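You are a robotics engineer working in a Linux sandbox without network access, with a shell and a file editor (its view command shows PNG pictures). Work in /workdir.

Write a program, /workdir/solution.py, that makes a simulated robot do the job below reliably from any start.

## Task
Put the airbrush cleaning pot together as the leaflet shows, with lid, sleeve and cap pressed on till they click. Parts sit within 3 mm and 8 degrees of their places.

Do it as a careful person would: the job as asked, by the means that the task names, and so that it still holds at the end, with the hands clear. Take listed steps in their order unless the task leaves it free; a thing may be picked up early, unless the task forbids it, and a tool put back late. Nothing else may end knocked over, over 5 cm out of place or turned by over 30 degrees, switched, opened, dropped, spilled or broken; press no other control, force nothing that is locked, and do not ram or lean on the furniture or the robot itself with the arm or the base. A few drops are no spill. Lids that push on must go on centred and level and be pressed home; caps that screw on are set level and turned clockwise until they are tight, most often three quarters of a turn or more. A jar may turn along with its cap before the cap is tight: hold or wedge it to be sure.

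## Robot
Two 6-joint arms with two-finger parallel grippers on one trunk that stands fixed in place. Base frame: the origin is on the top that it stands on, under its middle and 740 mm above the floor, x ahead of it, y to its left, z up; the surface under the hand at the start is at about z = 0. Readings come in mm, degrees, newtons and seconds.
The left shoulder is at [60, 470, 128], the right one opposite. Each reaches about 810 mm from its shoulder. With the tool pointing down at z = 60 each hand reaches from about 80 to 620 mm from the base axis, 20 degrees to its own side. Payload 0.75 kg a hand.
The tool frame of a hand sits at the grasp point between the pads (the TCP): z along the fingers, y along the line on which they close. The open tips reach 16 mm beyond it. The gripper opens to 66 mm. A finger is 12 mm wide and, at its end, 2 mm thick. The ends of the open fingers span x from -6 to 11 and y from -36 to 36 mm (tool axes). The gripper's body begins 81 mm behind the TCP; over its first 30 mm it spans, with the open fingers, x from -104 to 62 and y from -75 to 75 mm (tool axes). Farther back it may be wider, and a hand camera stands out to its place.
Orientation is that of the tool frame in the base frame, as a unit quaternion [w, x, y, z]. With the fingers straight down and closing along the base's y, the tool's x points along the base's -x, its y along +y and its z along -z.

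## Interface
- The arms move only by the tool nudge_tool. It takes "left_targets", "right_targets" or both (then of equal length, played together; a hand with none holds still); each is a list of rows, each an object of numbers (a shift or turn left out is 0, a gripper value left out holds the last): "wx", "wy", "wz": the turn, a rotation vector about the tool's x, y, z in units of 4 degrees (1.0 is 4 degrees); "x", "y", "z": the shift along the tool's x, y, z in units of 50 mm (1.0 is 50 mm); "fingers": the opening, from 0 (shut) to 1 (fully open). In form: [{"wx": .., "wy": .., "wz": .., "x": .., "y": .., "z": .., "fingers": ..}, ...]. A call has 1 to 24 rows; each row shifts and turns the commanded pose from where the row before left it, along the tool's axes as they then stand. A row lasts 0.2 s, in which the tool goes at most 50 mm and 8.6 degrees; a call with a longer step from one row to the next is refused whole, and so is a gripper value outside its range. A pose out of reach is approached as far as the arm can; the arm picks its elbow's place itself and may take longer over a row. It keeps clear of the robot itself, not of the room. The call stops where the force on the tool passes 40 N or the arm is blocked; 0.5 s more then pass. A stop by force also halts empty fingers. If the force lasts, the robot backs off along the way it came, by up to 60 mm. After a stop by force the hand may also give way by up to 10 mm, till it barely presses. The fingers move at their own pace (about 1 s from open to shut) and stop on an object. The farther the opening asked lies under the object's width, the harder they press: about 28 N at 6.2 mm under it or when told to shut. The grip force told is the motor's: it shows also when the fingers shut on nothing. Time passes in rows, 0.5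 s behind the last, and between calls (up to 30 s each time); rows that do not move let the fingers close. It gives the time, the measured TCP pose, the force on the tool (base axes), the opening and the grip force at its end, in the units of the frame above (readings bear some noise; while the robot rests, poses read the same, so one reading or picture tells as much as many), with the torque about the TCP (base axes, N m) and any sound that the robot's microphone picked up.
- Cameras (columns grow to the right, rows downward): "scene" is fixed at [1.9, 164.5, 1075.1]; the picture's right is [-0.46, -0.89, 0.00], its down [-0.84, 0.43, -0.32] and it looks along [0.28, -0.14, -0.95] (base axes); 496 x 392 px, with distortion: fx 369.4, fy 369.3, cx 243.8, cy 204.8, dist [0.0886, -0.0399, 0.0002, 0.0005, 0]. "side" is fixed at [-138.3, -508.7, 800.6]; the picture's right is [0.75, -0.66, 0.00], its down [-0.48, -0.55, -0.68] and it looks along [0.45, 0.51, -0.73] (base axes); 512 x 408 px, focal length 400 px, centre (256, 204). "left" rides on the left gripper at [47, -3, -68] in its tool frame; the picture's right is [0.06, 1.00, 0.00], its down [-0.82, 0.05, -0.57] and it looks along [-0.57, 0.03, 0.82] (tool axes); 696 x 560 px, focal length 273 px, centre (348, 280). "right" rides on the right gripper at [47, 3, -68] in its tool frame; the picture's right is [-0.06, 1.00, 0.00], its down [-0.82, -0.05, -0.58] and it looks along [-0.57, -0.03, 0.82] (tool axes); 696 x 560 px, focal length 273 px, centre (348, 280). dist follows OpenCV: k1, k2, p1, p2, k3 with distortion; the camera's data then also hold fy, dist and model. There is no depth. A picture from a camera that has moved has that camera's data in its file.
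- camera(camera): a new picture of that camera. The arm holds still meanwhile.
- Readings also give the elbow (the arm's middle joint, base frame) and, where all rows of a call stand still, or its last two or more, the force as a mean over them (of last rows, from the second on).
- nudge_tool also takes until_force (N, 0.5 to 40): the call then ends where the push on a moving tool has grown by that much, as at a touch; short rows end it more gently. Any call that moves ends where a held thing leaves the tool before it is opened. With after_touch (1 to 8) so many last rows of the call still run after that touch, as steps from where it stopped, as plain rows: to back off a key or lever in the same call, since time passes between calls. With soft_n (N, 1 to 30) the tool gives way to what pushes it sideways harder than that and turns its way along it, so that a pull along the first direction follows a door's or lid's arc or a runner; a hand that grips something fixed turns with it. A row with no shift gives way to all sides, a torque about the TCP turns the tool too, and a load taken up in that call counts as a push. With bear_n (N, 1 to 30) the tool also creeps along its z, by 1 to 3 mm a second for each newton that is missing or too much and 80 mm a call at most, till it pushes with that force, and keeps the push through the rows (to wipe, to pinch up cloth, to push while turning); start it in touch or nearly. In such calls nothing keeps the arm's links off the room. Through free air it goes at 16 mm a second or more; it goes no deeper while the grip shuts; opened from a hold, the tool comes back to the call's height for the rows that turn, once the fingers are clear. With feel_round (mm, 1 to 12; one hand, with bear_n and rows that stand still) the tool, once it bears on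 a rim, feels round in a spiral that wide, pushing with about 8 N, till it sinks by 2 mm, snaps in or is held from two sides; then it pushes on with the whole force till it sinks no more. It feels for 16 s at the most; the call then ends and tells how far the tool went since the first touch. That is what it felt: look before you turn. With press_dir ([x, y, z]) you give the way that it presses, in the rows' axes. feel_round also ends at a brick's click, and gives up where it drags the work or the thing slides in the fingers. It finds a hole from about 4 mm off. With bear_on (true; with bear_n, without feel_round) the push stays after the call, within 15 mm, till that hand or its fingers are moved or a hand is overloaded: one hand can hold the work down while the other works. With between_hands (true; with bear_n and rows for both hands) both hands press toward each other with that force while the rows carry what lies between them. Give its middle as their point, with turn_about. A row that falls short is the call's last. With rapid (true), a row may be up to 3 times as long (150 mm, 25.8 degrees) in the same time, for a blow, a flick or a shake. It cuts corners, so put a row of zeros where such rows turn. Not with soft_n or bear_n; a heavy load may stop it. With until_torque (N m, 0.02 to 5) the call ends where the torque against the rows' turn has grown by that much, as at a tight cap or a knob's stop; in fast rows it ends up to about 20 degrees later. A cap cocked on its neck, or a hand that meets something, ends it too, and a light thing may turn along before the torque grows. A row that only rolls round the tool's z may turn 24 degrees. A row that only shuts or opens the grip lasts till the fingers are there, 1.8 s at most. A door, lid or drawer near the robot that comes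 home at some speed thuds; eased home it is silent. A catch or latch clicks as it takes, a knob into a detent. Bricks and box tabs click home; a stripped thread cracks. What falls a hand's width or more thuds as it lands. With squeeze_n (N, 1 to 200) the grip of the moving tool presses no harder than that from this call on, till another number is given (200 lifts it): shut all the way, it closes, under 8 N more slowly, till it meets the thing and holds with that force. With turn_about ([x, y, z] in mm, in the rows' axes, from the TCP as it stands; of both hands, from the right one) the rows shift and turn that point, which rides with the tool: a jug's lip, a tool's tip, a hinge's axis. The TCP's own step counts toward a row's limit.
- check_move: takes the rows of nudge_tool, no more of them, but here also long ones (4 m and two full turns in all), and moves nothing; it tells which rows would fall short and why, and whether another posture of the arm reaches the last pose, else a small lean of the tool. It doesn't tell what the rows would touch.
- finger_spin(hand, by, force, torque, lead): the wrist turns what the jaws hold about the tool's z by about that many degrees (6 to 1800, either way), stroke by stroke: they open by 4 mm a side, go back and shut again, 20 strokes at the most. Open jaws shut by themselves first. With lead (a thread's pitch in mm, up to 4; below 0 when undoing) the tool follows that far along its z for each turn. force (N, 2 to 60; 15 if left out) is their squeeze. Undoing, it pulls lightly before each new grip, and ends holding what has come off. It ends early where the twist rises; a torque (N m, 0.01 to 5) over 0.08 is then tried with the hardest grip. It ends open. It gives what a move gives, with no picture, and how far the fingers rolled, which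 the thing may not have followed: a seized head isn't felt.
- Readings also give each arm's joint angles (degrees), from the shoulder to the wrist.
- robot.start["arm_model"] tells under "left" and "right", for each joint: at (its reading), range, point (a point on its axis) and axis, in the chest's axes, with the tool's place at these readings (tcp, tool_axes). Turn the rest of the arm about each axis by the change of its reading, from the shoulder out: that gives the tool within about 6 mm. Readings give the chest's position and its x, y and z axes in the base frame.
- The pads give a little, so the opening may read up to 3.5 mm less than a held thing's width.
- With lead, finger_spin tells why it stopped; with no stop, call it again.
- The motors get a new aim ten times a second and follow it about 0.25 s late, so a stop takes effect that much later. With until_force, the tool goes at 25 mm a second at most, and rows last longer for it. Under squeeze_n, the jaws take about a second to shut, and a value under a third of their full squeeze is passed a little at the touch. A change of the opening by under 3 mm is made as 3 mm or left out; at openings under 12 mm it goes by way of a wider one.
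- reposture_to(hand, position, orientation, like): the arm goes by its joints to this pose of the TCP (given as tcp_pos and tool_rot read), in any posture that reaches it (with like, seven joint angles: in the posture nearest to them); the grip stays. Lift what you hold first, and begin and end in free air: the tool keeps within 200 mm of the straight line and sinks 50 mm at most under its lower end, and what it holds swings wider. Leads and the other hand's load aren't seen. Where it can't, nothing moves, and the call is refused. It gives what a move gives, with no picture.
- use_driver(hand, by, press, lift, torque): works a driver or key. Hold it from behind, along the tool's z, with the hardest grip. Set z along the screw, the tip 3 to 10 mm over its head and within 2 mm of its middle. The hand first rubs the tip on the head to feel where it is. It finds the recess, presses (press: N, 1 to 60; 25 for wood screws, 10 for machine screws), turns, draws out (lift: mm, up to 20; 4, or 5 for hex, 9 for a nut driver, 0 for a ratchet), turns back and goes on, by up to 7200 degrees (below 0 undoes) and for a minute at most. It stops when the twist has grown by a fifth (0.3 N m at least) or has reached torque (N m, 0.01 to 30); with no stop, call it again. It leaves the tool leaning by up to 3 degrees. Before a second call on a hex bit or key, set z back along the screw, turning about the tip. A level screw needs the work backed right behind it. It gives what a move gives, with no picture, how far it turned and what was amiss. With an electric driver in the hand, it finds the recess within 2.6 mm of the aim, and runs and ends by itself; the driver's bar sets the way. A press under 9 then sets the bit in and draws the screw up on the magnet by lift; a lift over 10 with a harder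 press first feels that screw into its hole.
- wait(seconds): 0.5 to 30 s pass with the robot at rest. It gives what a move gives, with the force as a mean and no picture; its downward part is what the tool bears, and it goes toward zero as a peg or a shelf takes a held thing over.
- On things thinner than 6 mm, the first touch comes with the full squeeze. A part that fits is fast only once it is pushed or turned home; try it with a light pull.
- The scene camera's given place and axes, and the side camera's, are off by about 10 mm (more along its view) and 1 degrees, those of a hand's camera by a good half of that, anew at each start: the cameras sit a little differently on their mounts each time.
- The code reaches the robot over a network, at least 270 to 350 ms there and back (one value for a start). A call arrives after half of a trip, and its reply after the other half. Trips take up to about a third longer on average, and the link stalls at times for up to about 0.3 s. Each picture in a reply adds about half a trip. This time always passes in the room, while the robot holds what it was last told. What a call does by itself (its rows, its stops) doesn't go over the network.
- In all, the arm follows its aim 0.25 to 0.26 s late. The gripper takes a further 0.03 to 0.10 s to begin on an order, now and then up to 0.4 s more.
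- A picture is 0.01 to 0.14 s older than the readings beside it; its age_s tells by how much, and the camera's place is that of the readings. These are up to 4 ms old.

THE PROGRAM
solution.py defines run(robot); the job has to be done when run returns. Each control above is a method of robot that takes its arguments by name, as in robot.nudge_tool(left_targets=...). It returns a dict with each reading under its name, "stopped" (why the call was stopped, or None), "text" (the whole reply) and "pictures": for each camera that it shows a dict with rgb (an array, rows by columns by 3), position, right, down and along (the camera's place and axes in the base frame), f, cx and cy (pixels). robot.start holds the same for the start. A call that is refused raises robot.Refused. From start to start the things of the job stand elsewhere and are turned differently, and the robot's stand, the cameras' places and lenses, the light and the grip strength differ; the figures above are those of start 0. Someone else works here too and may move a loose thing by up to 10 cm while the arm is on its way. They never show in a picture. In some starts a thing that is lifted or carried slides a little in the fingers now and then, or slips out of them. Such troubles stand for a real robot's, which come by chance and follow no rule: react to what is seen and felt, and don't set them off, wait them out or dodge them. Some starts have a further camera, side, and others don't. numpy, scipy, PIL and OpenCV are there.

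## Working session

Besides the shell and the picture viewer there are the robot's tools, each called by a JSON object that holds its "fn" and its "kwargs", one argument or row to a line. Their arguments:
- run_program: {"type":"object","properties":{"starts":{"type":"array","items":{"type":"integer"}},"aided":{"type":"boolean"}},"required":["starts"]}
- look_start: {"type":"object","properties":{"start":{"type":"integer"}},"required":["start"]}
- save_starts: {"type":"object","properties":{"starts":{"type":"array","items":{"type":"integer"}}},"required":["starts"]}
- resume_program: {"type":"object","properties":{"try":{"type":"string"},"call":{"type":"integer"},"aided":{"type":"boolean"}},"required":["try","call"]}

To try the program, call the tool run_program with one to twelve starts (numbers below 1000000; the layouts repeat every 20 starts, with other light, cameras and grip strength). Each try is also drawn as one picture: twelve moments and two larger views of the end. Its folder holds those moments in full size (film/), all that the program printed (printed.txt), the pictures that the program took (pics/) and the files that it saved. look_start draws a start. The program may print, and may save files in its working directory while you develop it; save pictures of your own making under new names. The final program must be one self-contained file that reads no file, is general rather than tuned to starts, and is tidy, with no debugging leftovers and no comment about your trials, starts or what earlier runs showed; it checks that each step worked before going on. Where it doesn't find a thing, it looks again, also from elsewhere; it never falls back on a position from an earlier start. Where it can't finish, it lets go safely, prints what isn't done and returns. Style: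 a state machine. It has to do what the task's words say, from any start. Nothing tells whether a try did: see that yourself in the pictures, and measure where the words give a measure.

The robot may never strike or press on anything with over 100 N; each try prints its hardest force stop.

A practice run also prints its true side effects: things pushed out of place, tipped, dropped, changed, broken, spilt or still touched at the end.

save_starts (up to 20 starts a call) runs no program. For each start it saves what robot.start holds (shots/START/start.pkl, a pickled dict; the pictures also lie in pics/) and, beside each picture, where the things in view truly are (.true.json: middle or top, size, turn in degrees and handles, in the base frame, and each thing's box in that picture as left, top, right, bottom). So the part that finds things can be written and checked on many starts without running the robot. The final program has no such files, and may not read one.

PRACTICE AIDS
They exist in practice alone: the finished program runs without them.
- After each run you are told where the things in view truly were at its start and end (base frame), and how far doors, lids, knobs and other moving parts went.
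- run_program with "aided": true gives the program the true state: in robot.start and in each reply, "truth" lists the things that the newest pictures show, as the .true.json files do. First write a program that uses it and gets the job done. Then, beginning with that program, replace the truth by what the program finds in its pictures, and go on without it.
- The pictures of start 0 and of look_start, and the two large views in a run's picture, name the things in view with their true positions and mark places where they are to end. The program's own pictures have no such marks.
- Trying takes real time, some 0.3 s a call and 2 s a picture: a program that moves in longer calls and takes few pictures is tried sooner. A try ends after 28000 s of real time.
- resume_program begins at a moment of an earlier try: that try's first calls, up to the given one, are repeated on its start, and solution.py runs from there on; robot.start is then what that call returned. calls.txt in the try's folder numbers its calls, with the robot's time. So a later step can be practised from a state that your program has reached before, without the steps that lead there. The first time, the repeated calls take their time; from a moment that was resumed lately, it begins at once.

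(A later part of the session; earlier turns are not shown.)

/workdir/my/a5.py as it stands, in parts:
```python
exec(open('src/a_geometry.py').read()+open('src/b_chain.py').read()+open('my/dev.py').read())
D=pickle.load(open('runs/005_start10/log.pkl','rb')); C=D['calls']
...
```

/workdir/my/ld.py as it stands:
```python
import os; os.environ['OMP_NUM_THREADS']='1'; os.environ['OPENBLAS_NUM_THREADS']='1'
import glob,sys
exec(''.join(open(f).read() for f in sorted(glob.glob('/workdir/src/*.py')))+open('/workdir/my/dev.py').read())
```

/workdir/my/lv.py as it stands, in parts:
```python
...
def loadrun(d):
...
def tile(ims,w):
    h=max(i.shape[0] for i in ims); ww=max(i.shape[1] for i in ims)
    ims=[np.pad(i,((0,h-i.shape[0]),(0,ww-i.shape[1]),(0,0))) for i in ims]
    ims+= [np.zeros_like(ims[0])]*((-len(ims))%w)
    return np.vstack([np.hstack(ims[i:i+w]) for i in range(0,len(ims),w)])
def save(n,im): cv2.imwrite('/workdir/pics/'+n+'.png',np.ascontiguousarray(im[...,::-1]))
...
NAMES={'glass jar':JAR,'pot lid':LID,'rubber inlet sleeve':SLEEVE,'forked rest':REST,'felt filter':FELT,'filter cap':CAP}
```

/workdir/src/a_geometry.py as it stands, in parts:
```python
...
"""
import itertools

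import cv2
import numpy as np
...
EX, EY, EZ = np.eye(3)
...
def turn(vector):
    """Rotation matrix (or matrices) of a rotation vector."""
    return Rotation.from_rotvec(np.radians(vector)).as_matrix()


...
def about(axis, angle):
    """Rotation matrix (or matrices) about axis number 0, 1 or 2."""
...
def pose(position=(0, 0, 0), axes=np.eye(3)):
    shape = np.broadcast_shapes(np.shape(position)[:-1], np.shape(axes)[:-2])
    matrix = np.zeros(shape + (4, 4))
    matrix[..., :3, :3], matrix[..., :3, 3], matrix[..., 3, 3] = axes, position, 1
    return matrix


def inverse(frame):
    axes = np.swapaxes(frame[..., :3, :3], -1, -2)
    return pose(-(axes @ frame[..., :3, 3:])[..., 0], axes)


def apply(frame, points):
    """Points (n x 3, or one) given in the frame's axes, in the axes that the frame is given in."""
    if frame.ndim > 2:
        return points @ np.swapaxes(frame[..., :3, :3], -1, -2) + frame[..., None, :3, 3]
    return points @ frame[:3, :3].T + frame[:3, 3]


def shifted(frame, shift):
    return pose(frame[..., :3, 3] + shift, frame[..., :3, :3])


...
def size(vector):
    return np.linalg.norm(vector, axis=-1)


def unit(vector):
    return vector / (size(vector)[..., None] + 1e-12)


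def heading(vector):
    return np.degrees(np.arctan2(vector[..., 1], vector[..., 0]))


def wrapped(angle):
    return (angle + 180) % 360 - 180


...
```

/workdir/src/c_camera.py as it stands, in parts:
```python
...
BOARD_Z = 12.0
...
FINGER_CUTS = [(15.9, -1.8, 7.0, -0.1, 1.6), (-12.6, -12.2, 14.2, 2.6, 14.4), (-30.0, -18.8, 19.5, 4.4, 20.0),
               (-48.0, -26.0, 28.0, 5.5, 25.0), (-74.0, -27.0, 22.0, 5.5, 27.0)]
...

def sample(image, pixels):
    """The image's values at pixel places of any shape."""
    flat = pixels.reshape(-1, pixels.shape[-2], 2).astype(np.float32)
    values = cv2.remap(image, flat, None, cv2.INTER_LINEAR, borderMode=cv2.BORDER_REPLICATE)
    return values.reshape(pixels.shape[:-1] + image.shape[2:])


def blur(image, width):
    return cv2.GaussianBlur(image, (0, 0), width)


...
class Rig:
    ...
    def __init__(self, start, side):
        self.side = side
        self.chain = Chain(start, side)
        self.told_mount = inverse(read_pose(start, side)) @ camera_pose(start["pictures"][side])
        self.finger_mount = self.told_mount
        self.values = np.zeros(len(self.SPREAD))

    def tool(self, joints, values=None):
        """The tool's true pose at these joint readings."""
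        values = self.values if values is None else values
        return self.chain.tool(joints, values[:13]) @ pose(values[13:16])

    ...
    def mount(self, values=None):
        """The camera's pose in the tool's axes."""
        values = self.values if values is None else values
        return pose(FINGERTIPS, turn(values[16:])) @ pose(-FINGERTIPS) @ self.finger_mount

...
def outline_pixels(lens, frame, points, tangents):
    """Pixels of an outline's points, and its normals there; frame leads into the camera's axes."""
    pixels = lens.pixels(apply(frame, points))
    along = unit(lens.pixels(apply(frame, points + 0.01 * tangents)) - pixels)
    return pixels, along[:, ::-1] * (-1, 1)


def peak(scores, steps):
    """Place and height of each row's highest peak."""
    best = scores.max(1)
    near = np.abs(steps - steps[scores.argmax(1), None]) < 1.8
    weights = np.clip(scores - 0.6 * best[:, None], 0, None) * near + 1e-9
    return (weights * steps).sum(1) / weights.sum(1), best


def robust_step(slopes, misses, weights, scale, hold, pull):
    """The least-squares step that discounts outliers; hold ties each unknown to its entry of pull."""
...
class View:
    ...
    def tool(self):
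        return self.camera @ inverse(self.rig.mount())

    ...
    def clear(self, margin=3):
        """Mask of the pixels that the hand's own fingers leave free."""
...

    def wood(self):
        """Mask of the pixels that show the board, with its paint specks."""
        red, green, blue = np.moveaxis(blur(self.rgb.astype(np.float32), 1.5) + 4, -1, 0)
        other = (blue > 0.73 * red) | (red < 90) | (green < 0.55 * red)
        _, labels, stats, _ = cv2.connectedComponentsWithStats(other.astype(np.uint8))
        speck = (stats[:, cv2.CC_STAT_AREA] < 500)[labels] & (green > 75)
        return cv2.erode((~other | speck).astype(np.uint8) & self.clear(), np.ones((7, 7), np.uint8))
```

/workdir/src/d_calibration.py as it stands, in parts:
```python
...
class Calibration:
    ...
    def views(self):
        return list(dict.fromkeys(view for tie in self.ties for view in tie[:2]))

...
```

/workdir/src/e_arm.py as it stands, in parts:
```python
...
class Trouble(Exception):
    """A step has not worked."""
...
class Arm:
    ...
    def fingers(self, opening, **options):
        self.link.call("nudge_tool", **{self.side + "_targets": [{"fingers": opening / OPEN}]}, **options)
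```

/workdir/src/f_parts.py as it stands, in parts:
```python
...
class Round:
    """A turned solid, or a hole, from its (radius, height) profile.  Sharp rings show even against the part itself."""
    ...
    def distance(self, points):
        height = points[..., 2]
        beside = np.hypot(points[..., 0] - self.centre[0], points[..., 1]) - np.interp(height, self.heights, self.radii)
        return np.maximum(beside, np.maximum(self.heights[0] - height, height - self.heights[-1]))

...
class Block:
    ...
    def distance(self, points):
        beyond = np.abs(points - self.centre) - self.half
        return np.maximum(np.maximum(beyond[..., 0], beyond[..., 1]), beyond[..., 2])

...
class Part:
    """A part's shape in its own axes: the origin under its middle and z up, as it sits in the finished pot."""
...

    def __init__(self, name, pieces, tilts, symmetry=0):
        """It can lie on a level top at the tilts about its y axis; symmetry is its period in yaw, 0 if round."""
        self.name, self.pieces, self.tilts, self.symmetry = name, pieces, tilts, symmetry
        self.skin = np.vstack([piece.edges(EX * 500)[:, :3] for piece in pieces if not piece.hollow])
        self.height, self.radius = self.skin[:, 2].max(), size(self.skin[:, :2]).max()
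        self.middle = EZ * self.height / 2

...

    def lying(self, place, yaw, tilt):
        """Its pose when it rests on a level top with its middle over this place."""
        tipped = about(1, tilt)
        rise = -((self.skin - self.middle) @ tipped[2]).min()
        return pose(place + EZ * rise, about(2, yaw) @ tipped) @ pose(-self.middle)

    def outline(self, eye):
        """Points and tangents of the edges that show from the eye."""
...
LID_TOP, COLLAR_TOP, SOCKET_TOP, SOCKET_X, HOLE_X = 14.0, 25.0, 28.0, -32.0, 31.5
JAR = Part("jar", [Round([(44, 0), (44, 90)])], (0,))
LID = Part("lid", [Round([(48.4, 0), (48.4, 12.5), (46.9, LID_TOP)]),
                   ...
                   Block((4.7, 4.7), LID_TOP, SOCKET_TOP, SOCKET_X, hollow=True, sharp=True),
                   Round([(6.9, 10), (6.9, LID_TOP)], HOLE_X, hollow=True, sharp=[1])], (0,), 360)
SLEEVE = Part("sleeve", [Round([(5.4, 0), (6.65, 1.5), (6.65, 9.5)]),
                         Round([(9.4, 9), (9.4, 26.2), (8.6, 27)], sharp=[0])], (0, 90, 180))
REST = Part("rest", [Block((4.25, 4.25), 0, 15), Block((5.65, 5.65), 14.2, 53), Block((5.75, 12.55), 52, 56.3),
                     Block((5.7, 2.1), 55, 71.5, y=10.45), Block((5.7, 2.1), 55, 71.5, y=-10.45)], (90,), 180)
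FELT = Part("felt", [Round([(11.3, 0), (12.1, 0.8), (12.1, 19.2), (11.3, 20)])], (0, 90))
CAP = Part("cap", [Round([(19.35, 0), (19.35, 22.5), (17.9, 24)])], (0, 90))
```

View /workdir/pics/g1.png

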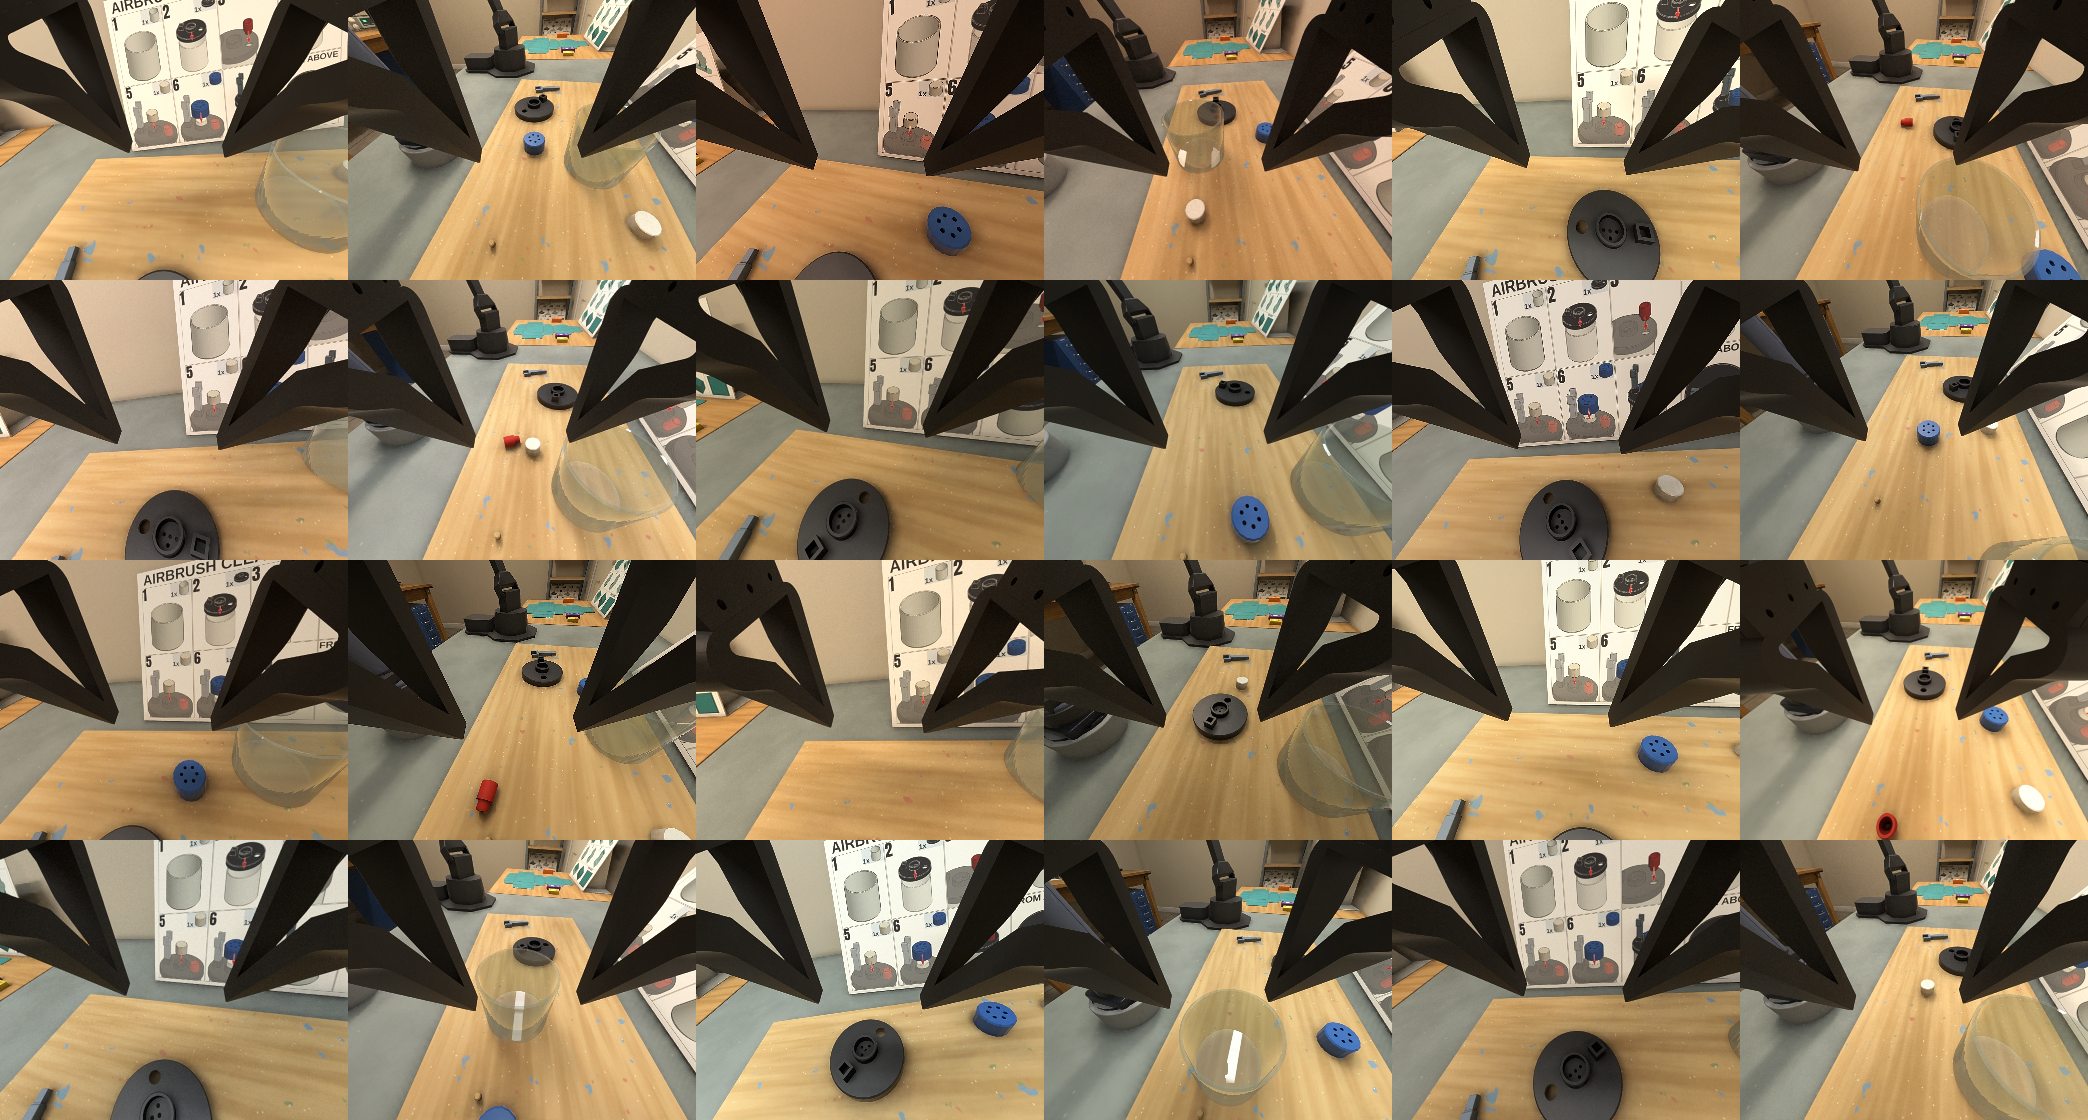

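```bash
cd /workdir && python - <<'EOF'
import re
s=open('src/a_geometry.py').read()
s=s.replace("import itertools\n","import itertools\nfrom functools import cached_property\n"); open('src/a_geometry.py','w').write(s)
s=open('src/c_camera.py').read()
s=s.replace('''def sample(image, pixels):
    """The image's values at pixel places of any shape."""
    flat = pixels.reshape(-1, pixels.shape[-2], 2).astype(np.float32)
    values = cv2.remap(image, flat, None, cv2.INTER_LINEAR, borderMode=cv2.BORDER_REPLICATE)
    return values.reshape(pixels.shape[:-1] + image.shape[2:])
''','''def finger_distance(points, opening):
    """About how far points, in tool axes, lie outside the fingers."""
    x, y, z = points[..., 0], np.abs(points[..., 1]) - opening / 2, points[..., 2]
    heights, *limits = np.array(FINGER_CUTS[::-1]).T
    x0, x1, y0, y1 = (np.interp(z, heights, limit) for limit in limits)
    return np.max([x0 - x, x - x1, y0 - y, y - y1, z - heights[-1]], 0)


def sample(image, pixels):
    """The image's values at pixel places of any shape."""
    count = pixels.size // 2
    flat = np.zeros((count // 512 + 1, 512, 2), np.float32)
    flat.reshape(-1, 2)[:count] = pixels.reshape(-1, 2)
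    values = cv2.remap(image, flat, None, cv2.INTER_LINEAR, borderMode=cv2.BORDER_REPLICATE)
    return values.reshape((-1,) + image.shape[2:])[:count].reshape(pixels.shape[:-1] + image.shape[2:])
''')
s=s.replace('''    def wood(self):
''','''    def shows(self, points, others=()):
        """Which points lie in the picture, hidden neither by the fingers nor by other (part, pose) pairs."""
        camera = self.camera
        local = apply(inverse(camera), points)
        pixels = self.lens.pixels(local)
        shown = (local[:, 2] > 15) & (pixels > 5).all(1) & (pixels < np.array(self.rgb.shape[1::-1]) - 6).all(1)
        steps = np.minimum(np.arange(10, 112, 2.5), size(local)[:, None] - 2)
        rays = apply(self.rig.mount(), (unit(local)[:, None] * steps[..., None]).reshape(-1, 3))
        shown &= finger_distance(rays, self.opening).reshape(steps.shape).min(1) > 1.0
        rays = points[:, None] + np.arange(1.5, 110, 2.5)[:, None] * unit(camera[:3, 3] - points)[:, None]
        for part, place in others:
            shown &= part.distance(apply(inverse(place), rays)).min(1) > 0.4
        return shown

    @cached_property
    def tones(self):
        """Each pixel's redness, blueness and lightness, compared with the board's."""
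        shades = np.log(blur(self.rgb.astype(np.float32), 0.7) + 8)
        wood = self.wood() > 0
        if wood.sum() > 4000:
            self.rig.wood = np.median(shades[wood][::7], 0)
        return (shades - self.rig.wood) @ np.array([[1, 0, 0], [-1, -1, 1], [0, 1, 0]], np.float32)

    def wood(self):
''')
s=s.replace('''        self.values = np.zeros(len(self.SPREAD))
''','''        self.values = np.zeros(len(self.SPREAD))
        self.wood = np.log(np.array([206, 168, 114], np.float32))
''')
open('src/c_camera.py','w').write(s)
s=open('src/f_parts.py').read()
s=s.replace('''    def __init__(self, name, pieces, tilts, symmetry=0):
        """It can lie on a level top at the tilts about its y axis; symmetry is its period in yaw, 0 if round."""
        self.name, self.pieces, self.tilts, self.symmetry = name, pieces, tilts, symmetry
''','''    def __init__(self, name, pieces, tilts, tones, symmetry=0):
        """It can lie at the tilts about its y axis; tones bound its colour; symmetry is its period, 0 if round."""
        self.name, self.pieces, self.tilts, self.symmetry = name, pieces, tilts, symmetry
        self.tones = np.array(tones, np.float32).T
''')
s=s.replace('''    def lying(self''','''    def likeness(self, view):
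        """How well each pixel's colour suits the part, from 0 to 1."""
        low, high = self.tones
        return np.clip(np.minimum(view.tones - low, high - view.tones) / (0.05, 0.1, 0.15) + 0.5, 0, 1).prod(2, np.float32)

    def lying(self''')
s=s.replace('''[Round([(44, 0), (44, 90)])], (0,))''','''[Round([(44, 0), (44, 90)])], (0,), [(-0.17, -0.045), (0.0, 0.27), (-0.45, 0.15)])''')
s=s.replace('''sharp=[1])], (0,), 360)''','''sharp=[1])],
           (0,), [(-0.3, 0.0), (0.15, 0.55), (-9, -0.45)], 360)''')
s=s.replace('''sharp=[0])], (0, 90, 180))''','''sharp=[0])],
              (0, 90, 180), [(0.5, 9), (-9, 9), (-9, 0)])''')
s=s.replace('''y=-10.45)], (90,), 180)''','''y=-10.45)],
            (90,), [(-0.36, -0.13), (0.2, 0.6), (-1.2, 0.2)], 180)''')
s=s.replace('''(11.3, 20)])], (0, 90))''','''(11.3, 20)])],
            (0, 90), [(-0.28, -0.06), (0.1, 0.42), (0.0, 9)])''')
s=s.replace('''(17.9, 24)])], (0, 90))''','''(17.9, 24)])], (0, 90), [(-9, -0.33), (0.5, 9), (-9, 9)])''')
open('src/f_parts.py','w').write(s)
EOF
cat > src/g_finding.py <<'EOF'
# ---------------------------------------------------------------------------- finding the parts

STANDING = (6, 6, 0.6, 0.4, 0.4, 10)
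ANY_WAY = (4, 4, 4, 8, 8, 8)


def overhead(views, images, places):
    """Mean of the views' images at places in the room, and the weight of the views that show each place."""
    total, weights = 0, 1e-6
    for view, image in zip(views, images):
        local = apply(inverse(view.camera), places)
        weight = sample(view.clear(), view.lens.pixels(local)) * (local[..., 2] > 30) / (1 + (size(local) / 300) ** 4)
        total, weights = total + weight * sample(image, view.lens.pixels(local)), weights + weight
    return (total / weights).astype(np.float32), weights


def level_grid(middle, reach, step, height):
    xs, ys = (np.arange(-half, half + 0.01, step) + at for at, half in zip(middle, np.broadcast_to(reach, 2)))
    return np.stack(np.broadcast_arrays(xs[:, None], ys, height), -1)


class Board:
    """The work board, found as the largest patch of wood in front of the robot."""

    HALF = np.array([145, 340])

    def __init__(self, views):
        places = level_grid((340, 0), (300, 480), 3, BOARD_Z)
        wood = overhead(views, [view.wood() for view in views], places)[0] > 0.25
        wood = cv2.morphologyEx(wood.astype(np.uint8), cv2.MORPH_OPEN, np.ones((5, 5), np.uint8))
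        count, labels, stats, _ = cv2.connectedComponentsWithStats(wood)
        if count < 2 or stats[1:, cv2.CC_STAT_AREA].max() < 7000:
            raise Trouble("the work board was not found")
        patch = places[labels == 1 + stats[1:, cv2.CC_STAT_AREA].argmax()]
        middle, _, angle = cv2.minAreaRect(patch[:, :2].astype(np.float32))
        self.middle = np.r_[middle, BOARD_Z]
        self.frame = pose(self.middle, about(2, (angle + 45) % 90 - 45))

    def beyond(self, points):
        """How far points lie beyond the board's edge, seen from above."""
        return (np.abs(apply(inverse(self.frame), points)[..., :2]) - self.HALF).max(-1)

    def under(self, point):
        """The point of the board or the table that lies under this one."""
        return np.r_[point[:2], BOARD_Z * (self.beyond(point) < 0)]


def edge_image(part, view):
    """The channels in which the part's edges show: glass only takes the warmth out of what lies behind it."""
    image = blur(view.rgb.astype(np.float32), 0.6)
    return np.dstack([2.5 * (image[..., 0] - image[..., 2]), image[..., 0]]) if part is JAR else image


def seen_outline(part, place, view, others):
    points, tangents = part.outline(apply(inverse(place), view.camera[:3, 3]))
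    shown = view.shows(apply(place, points), others)
    return points[shown], tangents[shown]


def nudged(place, change, pivot):
    """The pose shifted, and turned about a point that is given in its own axes."""
    centre = apply(place, pivot)
    return pose(centre + change[..., :3], turn(change[..., 3:])) @ pose(-centre) @ place


def fit(part, place, views, spread, others=(), held=False, reach=8):
    """Lays the part's outline on the edges in the views.  Returns its pose and the share of the outline found.

    The pose of a held part, and the spread that it may be off by, are in the tool's axes.
    """
    images = [edge_image(part, view) for view in views]
    bases = [view.tool if held else np.eye(4) for view in views]
    change, found = np.zeros(6), np.zeros(0)
    for span in (reach, reach, reach * 0.6, 3, 2, 2):
        tries = nudged(place, change + np.vstack([np.zeros(6), np.eye(6) * 0.01]), part.middle)
        slopes, misses, weights = [], [], []
        for view, image, base in zip(views, images, bases):
            points, tangents = seen_outline(part, base @ tries[0], view, others)
            frames = inverse(view.camera) @ base @ tries
            pixels, normals = outline_pixels(view.lens, frames[0], points, tangents)
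            steps = np.arange(-span - 0.75, span + 0.8, 0.25)
            profile = sample(image, pixels[:, None] + steps[:, None] * normals[:, None])
            contrast = size(profile[:, 6:] - profile[:, :-6]) / (size(profile.mean(1, keepdims=True)) + 30)
            offsets, strength = peak(np.minimum(contrast, 0.1 + contrast / 2) / (1 + (steps[3:-3] / span) ** 2 / 2), steps[3:-3])
            slopes.append(np.sum((view.lens.pixels(apply(frames[1:], points)) - pixels) * normals, 2).T / 0.01)
            misses.append(offsets)
            weights.append(np.clip(strength / 0.06 - 0.35, 0, 1))
        misses, weights = np.concatenate(misses), np.concatenate(weights)
        change += robust_step(np.vstack(slopes), misses, weights, span / 5, 1.5 / np.array(spread), -change)
        found = (np.abs(misses) < 1.0) * weights
    return nudged(place, change, part.middle), found.sum() / max(len(found), 30)


class Matcher:
    """Scores many poses of a part at once, by the edges of its colour that its outline would lie on."""

    def __init__(self, part, views, others=()):
        self.part, self.views, self.others, self.tensors = part, views, others, []
        for view in views:
            image = blur(np.dstack([view.tones * np.float32((2, 2, 0.6)), part.likeness(view)]), 1.0)
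            dx, dy = (cv2.Sobel(image, -1, *order) / 8 for order in ((1, 0), (0, 1)))
            self.tensors.append(blur(np.dstack([(dx * dx).sum(2), 2 * (dx * dy).sum(2), (dy * dy).sum(2)]), 1.0))

    def scores(self, place, shifts):
        total, count = np.zeros(len(shifts)), 0
        for view, tensor in zip(self.views, self.tensors):
            points, tangents = seen_outline(self.part, place, view, self.others)
            points, tangents = (values[::1 + len(points) // 110] for values in (points, tangents))
            x, y = outline_pixels(view.lens, inverse(view.camera) @ place, points, tangents)[1].T
            entries = sample(tensor, view.pixels(apply(place, points) + shifts[:, None]))
            across = np.sum(entries * np.c_[x * x, x * y, y * y], 2)
            strength = np.sqrt(np.maximum(1.5 * across - 0.5 * (entries[..., 0] + entries[..., 2]), 0))
            total, count = total + (strength / (strength + 0.05)).sum(1), count + len(points)
        return total / max(count, 30)

    def best(self, places, shifts):
        """The best few of the poses, each with its best shift."""
        scores = np.array([self.scores(place, shifts) for place in places])
        return [shifted(places[index], shifts[scores[index].argmax()]) for index in np.argsort(-scores.max(1))]


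def colour_match(part, place, views, others=()):
    """How well the colour suits the part where it would be seen."""
    inner = apply(place, part.skin + (part.middle - part.skin) * 0.25)
    inner = inner[part.distance(apply(inverse(place), inner)) < 0]
    values = np.concatenate([sample(part.likeness(view), view.pixels(inner[view.shows(inner, others)])) for view in views])
    return values.sum() / max(len(values), 10)


def suspects(part, views, board, near, reach):
    """The places within reach of a point where the views show most of the part's colour."""
    width = min(part.radius, part.height / 2 + 20) if part is not REST else 14
    places = level_grid(near, reach, 2.5, 0.0)
    places[..., 2] = BOARD_Z + min(width, part.height) * 0.6
    likeness, weights = overhead(views, [part.likeness(view) for view in views], places)
    likeness *= np.minimum(weights / 0.2, 1)
    score = (blur(likeness, width / 4.5) - blur(likeness, width / 1.5)) * np.where(board.beyond(places) < -8, 1, 0.4)
    tops = (score == cv2.dilate(score, np.ones((11, 11), np.uint8))) & (score > 0.04)
    return [board.under(place) for place in places[tops][np.argsort(-score[tops])[:3]]]


def best_views(views, point, count):
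    """The views that show a point from nearest by."""
    around = point + np.vstack([np.eye(3), -np.eye(3)]) * 14
    worth = [view.shows(around).mean() ** 2 / size(view.camera[:3, 3] - point) for view in views]
    return [views[index] for index in np.argsort(worth)[::-1][:count] if worth[index] > 0]


def search(part, views, board, near, reach, others=()):
    """The pose of a part that lies loose within reach of a point, or None."""
    best, best_worth = None, 0.0
    for spot in suspects(part, views, board, near, reach):
        close = best_views(views, spot + EZ * part.height / 3, 3)
        if not close:
            continue
        matcher = Matcher(part, close, others)
        places = [part.lying(spot, yaw, tilt) for tilt in part.tilts
                  for yaw in (range(0, 360, 10) if tilt == 90 or part.symmetry else [0])]
        shifts = level_grid((0, 0), 8 + part.radius / 3, 1.5 + part.radius / 60, 0.0).reshape(-1, 3)
        for place in matcher.best(places, shifts)[:3]:
            place, share = fit(part, place, close, STANDING, others, reach=5)
            colour = colour_match(part, place, close, others)
            log(part.name,spot,place[:3,3],round(heading(place[:3,2] if abs(place[2,2])<.5 else place[:3,0])),round(place[2,2]),round(share,2),round(colour,2))
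            if share > 0.45 and colour > 0.2 and share + colour / 4 > best_worth:
                best, best_worth = place, share + colour / 4
        if best_worth > 0.85:
            break
    return best


EOF
cat >> my/lv.py <<'EOF'
def log(*a): print(*a)
def overlay(v,part,place,others=(),n=330,held=False):
    if held: place=v.tool@place
    pts=seen_outline(part,place,v,others)[0]; px=v.pixels(apply(place,pts)); al=v.pixels(apply(place,part.skin))
    lo=np.maximum(al.min(0),0)-14; sc=n/(np.minimum(al.max(0),[696,560])+14-lo).max(); A=np.c_[np.eye(2)*sc,-lo*sc]
    im=cv2.warpAffine((255*(v.rgb/255)**.6).astype(np.uint8),A,(n,n),flags=cv2.INTER_CUBIC)
    for p in (px-lo)*sc: cv2.circle(im,tuple(np.round(p).astype(int)),1,(0,255,0),-1)
    return im[::-1,::-1]
EOF
cat > my/c2.py <<'EOF'
exec(open('/workdir/my/lv.py').read())
ims=[]
if len(sys.argv)<3: log=lambda *a:None
for d in sorted(glob.glob('runs/007_start'+sys.argv[1])):
    L,rigs,V=loadrun(d); t0=time.time(); B=Board(V); print(d,B.middle,heading(B.frame[:3,0]),L['truth'].get('work board',{}).get('centre'))
    for n,p in NAMES.items():
        t0=time.time(); P=search(p,V,B,B.middle,B.HALF+60); t=L['truth'][n]
        if P is None: print('   ',n,'NOT FOUND'); continue
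        cl=best_views(V,apply(P,p.middle),3)
        print('   ',p.name,apply(P,p.middle)-t['centre'],round(wrapped(heading(P[:3,2] if abs(P[2,2])<.5 else P[:3,0])-t['yaw'])),round(P[2,2]),t['tilt'],'share %.2f col %.2f t %.1f'%(fit(p,P,cl,STANDING)[1],colour_match(p,P,cl),time.time()-t0))
        ims.append(overlay(cl[0],p,P,n=160))
save('g1',tile(ims,12))
EOF
python my/c2.py '*'
```

```text
runs/007_start0 [233.36 -19.53  12.  ] -5.042449951171875 [238.0, -20.0, 12.0]
    jar [-3.74  0.25 -0.03] -87 1 0 share 0.75 col 0.43 t 1.0
    lid [-4.6   0.08 -0.2 ] 0 1 0 share 0.95 col 0.88 t 2.3
    sleeve [-3.1   0.19 -0.02] -90 0 90 share 0.97 col 1.00 t 1.2
    rest [-4.46  0.22 -0.17] 1 0 90 share 0.82 col 0.87 t 1.6
    felt [-4.26  0.87 -0.17] 39 1 0 share 0.84 col 0.68 t 1.1
    cap [-4.55  0.86 -0.26] -47 1 0 share 0.99 col 0.58 t 1.1
runs/007_start1 [356.07  18.23  12.  ] 0.28937020897865295 [361.0, 18.0, 12.0]
    jar [-3.92  0.77  0.08] -96 1 0 share 0.82 col 0.50 t 0.9
    lid [-3.58  1.13  0.15] 0 1 0 share 0.95 col 0.94 t 2.4
    sleeve [-3.68  0.82 -0.01] -90 0 90 share 1.00 col 1.00 t 1.0
    rest [-2.93  0.46 -0.25] -2 0 90 share 0.95 col 0.81 t 1.5
    felt [-3.16  1.   -0.05] 163 1 0 share 0.79 col 0.73 t 1.1
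    cap [-3.22  0.75 -0.07] 41 1 0 share 0.92 col 0.88 t 1.2
runs/007_start12 [261.09  -5.64  12.  ] 1.1123995780944824 [261.0, -4.0, 12.0]
    jar [-0.36 -0.68 -0.29] -165 1 0 share 0.92 col 0.34 t 0.9
    lid [-0.13 -1.84 -0.09] 0 1 0 share 0.99 col 0.98 t 2.5
    sleeve [ 0.48 -1.77  0.19] -91 0 90 share 0.97 col 1.00 t 1.2
    rest [ 0.13 -1.97 -0.41] 0 0 90 share 0.91 col 0.81 t 1.4
    felt [-0.18 -0.43 -0.06] -34 1 0 share 0.80 col 0.94 t 1.0
    cap [-0.18 -0.83  0.03] 72 1 0 share 0.95 col 0.29 t 1.2
runs/007_start15 [293.68 -22.17  12.  ] 0.30314943194389343 [298.0, -25.0, 12.0]
    glass jar NOT FOUND
    lid [-3.36  3.1  -0.03] 0 1 0 share 0.95 col 0.99 t 2.5
    sleeve [-4.14  2.18  0.17] -90 0 90 share 0.99 col 1.00 t 1.2
    rest [-3.78  2.65 -0.39] 1 0 90 share 0.84 col 0.84 t 1.4
    felt [-3.64  2.82  0.02] 89 1 0 share 0.80 col 0.68 t 1.0
    cap [-3.97  2.82 -0.32] -164 1 0 share 0.96 col 0.96 t 1.1
runs/007_start17 [342.68  21.01  12.  ] 0.40634623169898987 [339.0, 22.0, 12.0]
    jar [ 4.41 -0.96  0.42] -20 1 0 share 0.70 col 0.51 t 1.5
    lid [ 3.92 -0.52 -0.1 ] 0 1 0 share 0.91 col 0.98 t 2.5
    sleeve [ 2.75 -0.04  0.09] -90 0 90 share 0.97 col 1.00 t 1.1
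    rest [ 4.62 -0.15 -0.19] 2 0 90 share 0.79 col 0.88 t 1.4
    felt [ 3.63 -1.11 -0.02] -28 1 0 share 0.84 col 0.82 t 1.0
    cap [ 3.19 -0.65 -0.23] 80 1 0 share 0.96 col 0.92 t 1.2
runs/007_start19 [239.55  -7.63  12.  ] 0.40634623169898987 None
    jar [-8.7  -0.8  -0.32] -130 1 0 share 0.87 col 0.73 t 1.0
    lid [-7.59 -0.32 -0.06] 0 1 0 share 0.93 col 0.99 t 2.4
    sleeve [-9.45  0.97  0.12] -91 0 90 share 0.98 col 1.00 t 1.2
    rest [-6.18  0.33 -0.38] 1 0 90 share 0.90 col 0.83 t 1.5
    felt [-7.77 -0.89 -0.02] -152 1 0 share 0.85 col 0.67 t 1.0
    cap [-8.26  0.29 -0.28] -40 1 0 share 0.94 col 0.60 t 1.1
runs/007_start2 [254.5  -0.   12. ] 0.0 [254.0, -2.0, 12.0]
    jar [0.97 1.2  0.18] 103 1 0 share 0.73 col 0.50 t 0.9
    lid [1.18 1.7  0.02] 0 1 0 share 0.95 col 0.96 t 2.4
    sleeve [1.4  1.51 0.23] -90 0 90 share 0.96 col 1.00 t 1.2
    rest [ 2.    1.13 -0.27] 1 0 90 share 0.82 col 0.76 t 1.5
    felt [ 1.24  1.43 -0.01] 105 1 0 share 0.84 col 0.77 t 1.0
    cap [ 1.33  1.1  -0.16] -36 1 0 share 1.00 col 0.86 t 1.1
runs/007_start3 [250.6   28.22  12.  ] 1.6135389804840088 [255.0, 27.0, 12.0]
    jar [-3.46  0.89  0.11] -26 1 0 share 0.74 col 0.59 t 0.9
    lid [-3.78  0.64 -0.19] 0 1 0 share 0.94 col 0.62 t 2.3
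    sleeve [-4.28  0.88  0.08] -90 0 90 share 0.98 col 1.00 t 1.2
    rest [-4.45  1.26 -0.26] 1 0 90 share 0.87 col 0.95 t 1.6
    felt [-4.38  0.47 -0.18] -29 1 0 share 0.83 col 0.80 t 1.1
    cap [-4.21  0.82 -0.32] 45 1 0 share 1.00 col 0.96 t 1.2
runs/007_start5 [251.5 -15.   12. ] 0.0 None
    jar [-0.98 -3.   -0.33] -126 1 0 share 0.83 col 0.65 t 1.0
    lid [ 1.02 -1.76 -0.2 ] -1 1 0 share 0.97 col 0.96 t 2.5
    sleeve [-1.1  -1.45 -0.7 ] 90 1 0 share 1.00 col 0.95 t 1.1
    rest [ 2.44 -2.2  -0.24] 2 0 90 share 0.81 col 0.81 t 1.5
    felt [-1.05 -2.77  0.17] 41 1 0 share 0.78 col 0.65 t 1.1
    cap [ 0.19 -2.7  -0.24] 59 1 0 share 1.00 col 0.85 t 1.1
runs/007_start6 [330.07   9.28  12.  ] 3.1798298358917236 [330.0, 12.0, 12.0]
    jar [ 0.47 -3.24  0.25] 155 1 0 share 0.86 col 0.70 t 1.0
    lid [ 0.47 -2.67 -0.02] 0 1 0 share 0.94 col 0.99 t 2.5
    sleeve [ 0.17 -3.04  0.13] -90 0 90 share 0.99 col 1.00 t 1.0
    rest [ 0.35 -2.69 -0.22] -1 0 90 share 0.89 col 0.89 t 1.4
    felt [ 0.15 -3.06  0.01] 161 1 0 share 0.87 col 0.81 t 1.0
    cap [ 0.21 -3.   -0.41] -55 1 0 share 0.95 col 0.82 t 1.0
runs/007_start7 [235.52  33.51  12.  ] 3.8568010330200195 None
    jar [-0.68  3.57 -0.14] -97 1 0 share 0.93 col 0.53 t 0.8
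    lid [-2.38  3.79 -0.06] 1 1 0 share 0.93 col 0.98 t 2.3
    sleeve [1.09 2.92 0.02] -90 0 90 share 0.94 col 0.74 t 1.1
    rest [-3.48  2.62  0.02] 1 0 90 share 0.81 col 0.90 t 1.4
    felt [-0.48  4.9  -0.05] -126 1 0 share 0.86 col 0.72 t 0.9
    cap [-0.65  4.86 -0.07] -18 1 0 share 0.96 col 0.86 t 1.0
runs/007_start9 [250.14 -12.94  12.  ] -0.6160659790039062 [251.0, -14.0, 12.0]
    jar [1.67 1.43 0.12] -5 1 0 share 0.87 col 0.44 t 1.3
    lid [-1.52  0.86 -0.2 ] 1 1 0 share 0.95 col 0.98 t 2.2
    sleeve [1.4  1.4  0.12] -89 0 90 share 0.97 col 1.00 t 1.1
    rest [-2.27  1.28 -0.17] 2 0 90 share 0.86 col 0.94 t 1.4
    felt [-0.45  0.6  -0.17] 48 1 0 share 0.85 col 0.70 t 1.0
    cap [ 1.35  0.77 -0.35] -40 1 0 share 0.97 col 0.95 t 1.0
```

```bash
cd /workdir
cat > my/c3.py <<'EOF'
exec(open('/workdir/my/lv.py').read())
log=lambda *a:None
PEG=Part("peg",[Round([(2.8,0),(2.8,8.3),(2.2,9)])],(0,),[(-0.06,0.3),(-0.3,0.12),(-1.5,-0.25)])
ims=[]
for d in sorted(glob.glob('runs/007_start*'))+['runs/006_start4']:
    L,rigs,V=loadrun(d); B=Board(V)
    S=suspects(PEG,V,B,B.middle,B.HALF-15); P=search(PEG,V,B,B.middle,B.HALF-15)
    print(d,[(s-B.middle)[:2] for s in S],None if P is None else (P[:3,3]-B.middle,),np.array(L['truth']['rubber inlet sleeve']['centre'])-B.middle)
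    if P is not None:
        cl=best_views(V,apply(P,PEG.middle),3); print(fit(PEG,P,cl,STANDING)[1],colour_match(PEG,P,cl)); ims.append(overlay(cl[0],PEG,P,n=200))
save('g1',tile(ims,7))
EOF
python my/c3.py
```

```text
runs/007_start0 [array([ -80., -125.]), array([  5., 260.]), array([ -40., -275.])] (array([ -80.46, -123.28,    0.02]),) [ -48.36 -286.47    9.  ]
0.7573336409601232 0.41029426
runs/007_start1 [array([-17.5, 260. ]), array([-72.5, 237.5]), array([ -62.5, -245. ])] (array([ -65.63, -245.92,   -0.1 ]),) [ -72.07 -240.23    9.  ]
0.5691168165512143 0.64500564
runs/007_start12 [array([-20., 260.]), array([-75. , 237.5]), array([ -65. , -132.5])] (array([ -64.59, -134.85,   -0.06]),) [-83.09 130.64   9.  ]
0.7624014331318876 0.5209555
runs/007_start15 [array([ -67.5, -132.5]), array([-17.5, 260. ]), array([-72.5, 237.5])] (array([ -66.63, -133.94,   -0.  ]),) [-69.68  -6.83   9.  ]
0.712741282304265 0.6845248
runs/007_start17 [array([ -67.5, -132.5]), array([-17.5, 260. ]), array([-72.5, 237.5])] (array([ -69.41, -129.82,   -0.04]),) [  25.32 -273.01    9.  ]
0.73932545791723 0.5002259
runs/007_start19 [array([-72.5, 237.5]), array([ -67.5, -310. ]), array([-20., 260.])] (array([-19.18, 249.15,  -0.19]),) [ -70.55 -309.37    9.  ]
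0.6655808758092193 0.20323403
runs/007_start2 [array([-72.5, -92.5]), array([-17.5, 260. ]), array([-70. , 237.5])] None [-84.5 -99.    9. ]
runs/007_start3 [array([ -65., -135.]), array([ -27.5, -285. ]), array([ -45. , -282.5])] (array([ -66.29, -132.19,   -0.04]),) [ -30.6  -293.22    9.  ]
0.8101179343550399 0.41877252
runs/007_start5 [array([-67.5, 240. ]), array([-15., 260.]), array([-50., 250.])] None [ -68.5 -127.    14. ]
runs/007_start6 [array([ -32.5, -325. ]), array([-30., 260.]), array([ -37.5, -305. ])] (array([ -32.43, -324.71,    0.03]),) [ -44.07 -314.28    9.  ]
0.7766414895741026 0.8438015
runs/007_start7 [array([-87.5, 232.5]), array([-32.5, 260. ]), array([-70., 245.])] None [ -52.52 -239.51    9.  ]
runs/007_start9 [array([ -70., -130.]), array([-15., 260.]), array([  67.5, -222.5])] (array([ -68.22, -133.08,   -0.08]),) [  76.86 -224.06    9.  ]
0.749974096115384 0.8127923
runs/006_start4 [array([ -65., -135.]), array([ -62.5, -165. ]), array([-22.5, 260. ])] (array([ -65.32, -132.06,   -0.02]),) [ -77.57 -165.84    9.  ]
0.8272888411169634 0.39739296
```

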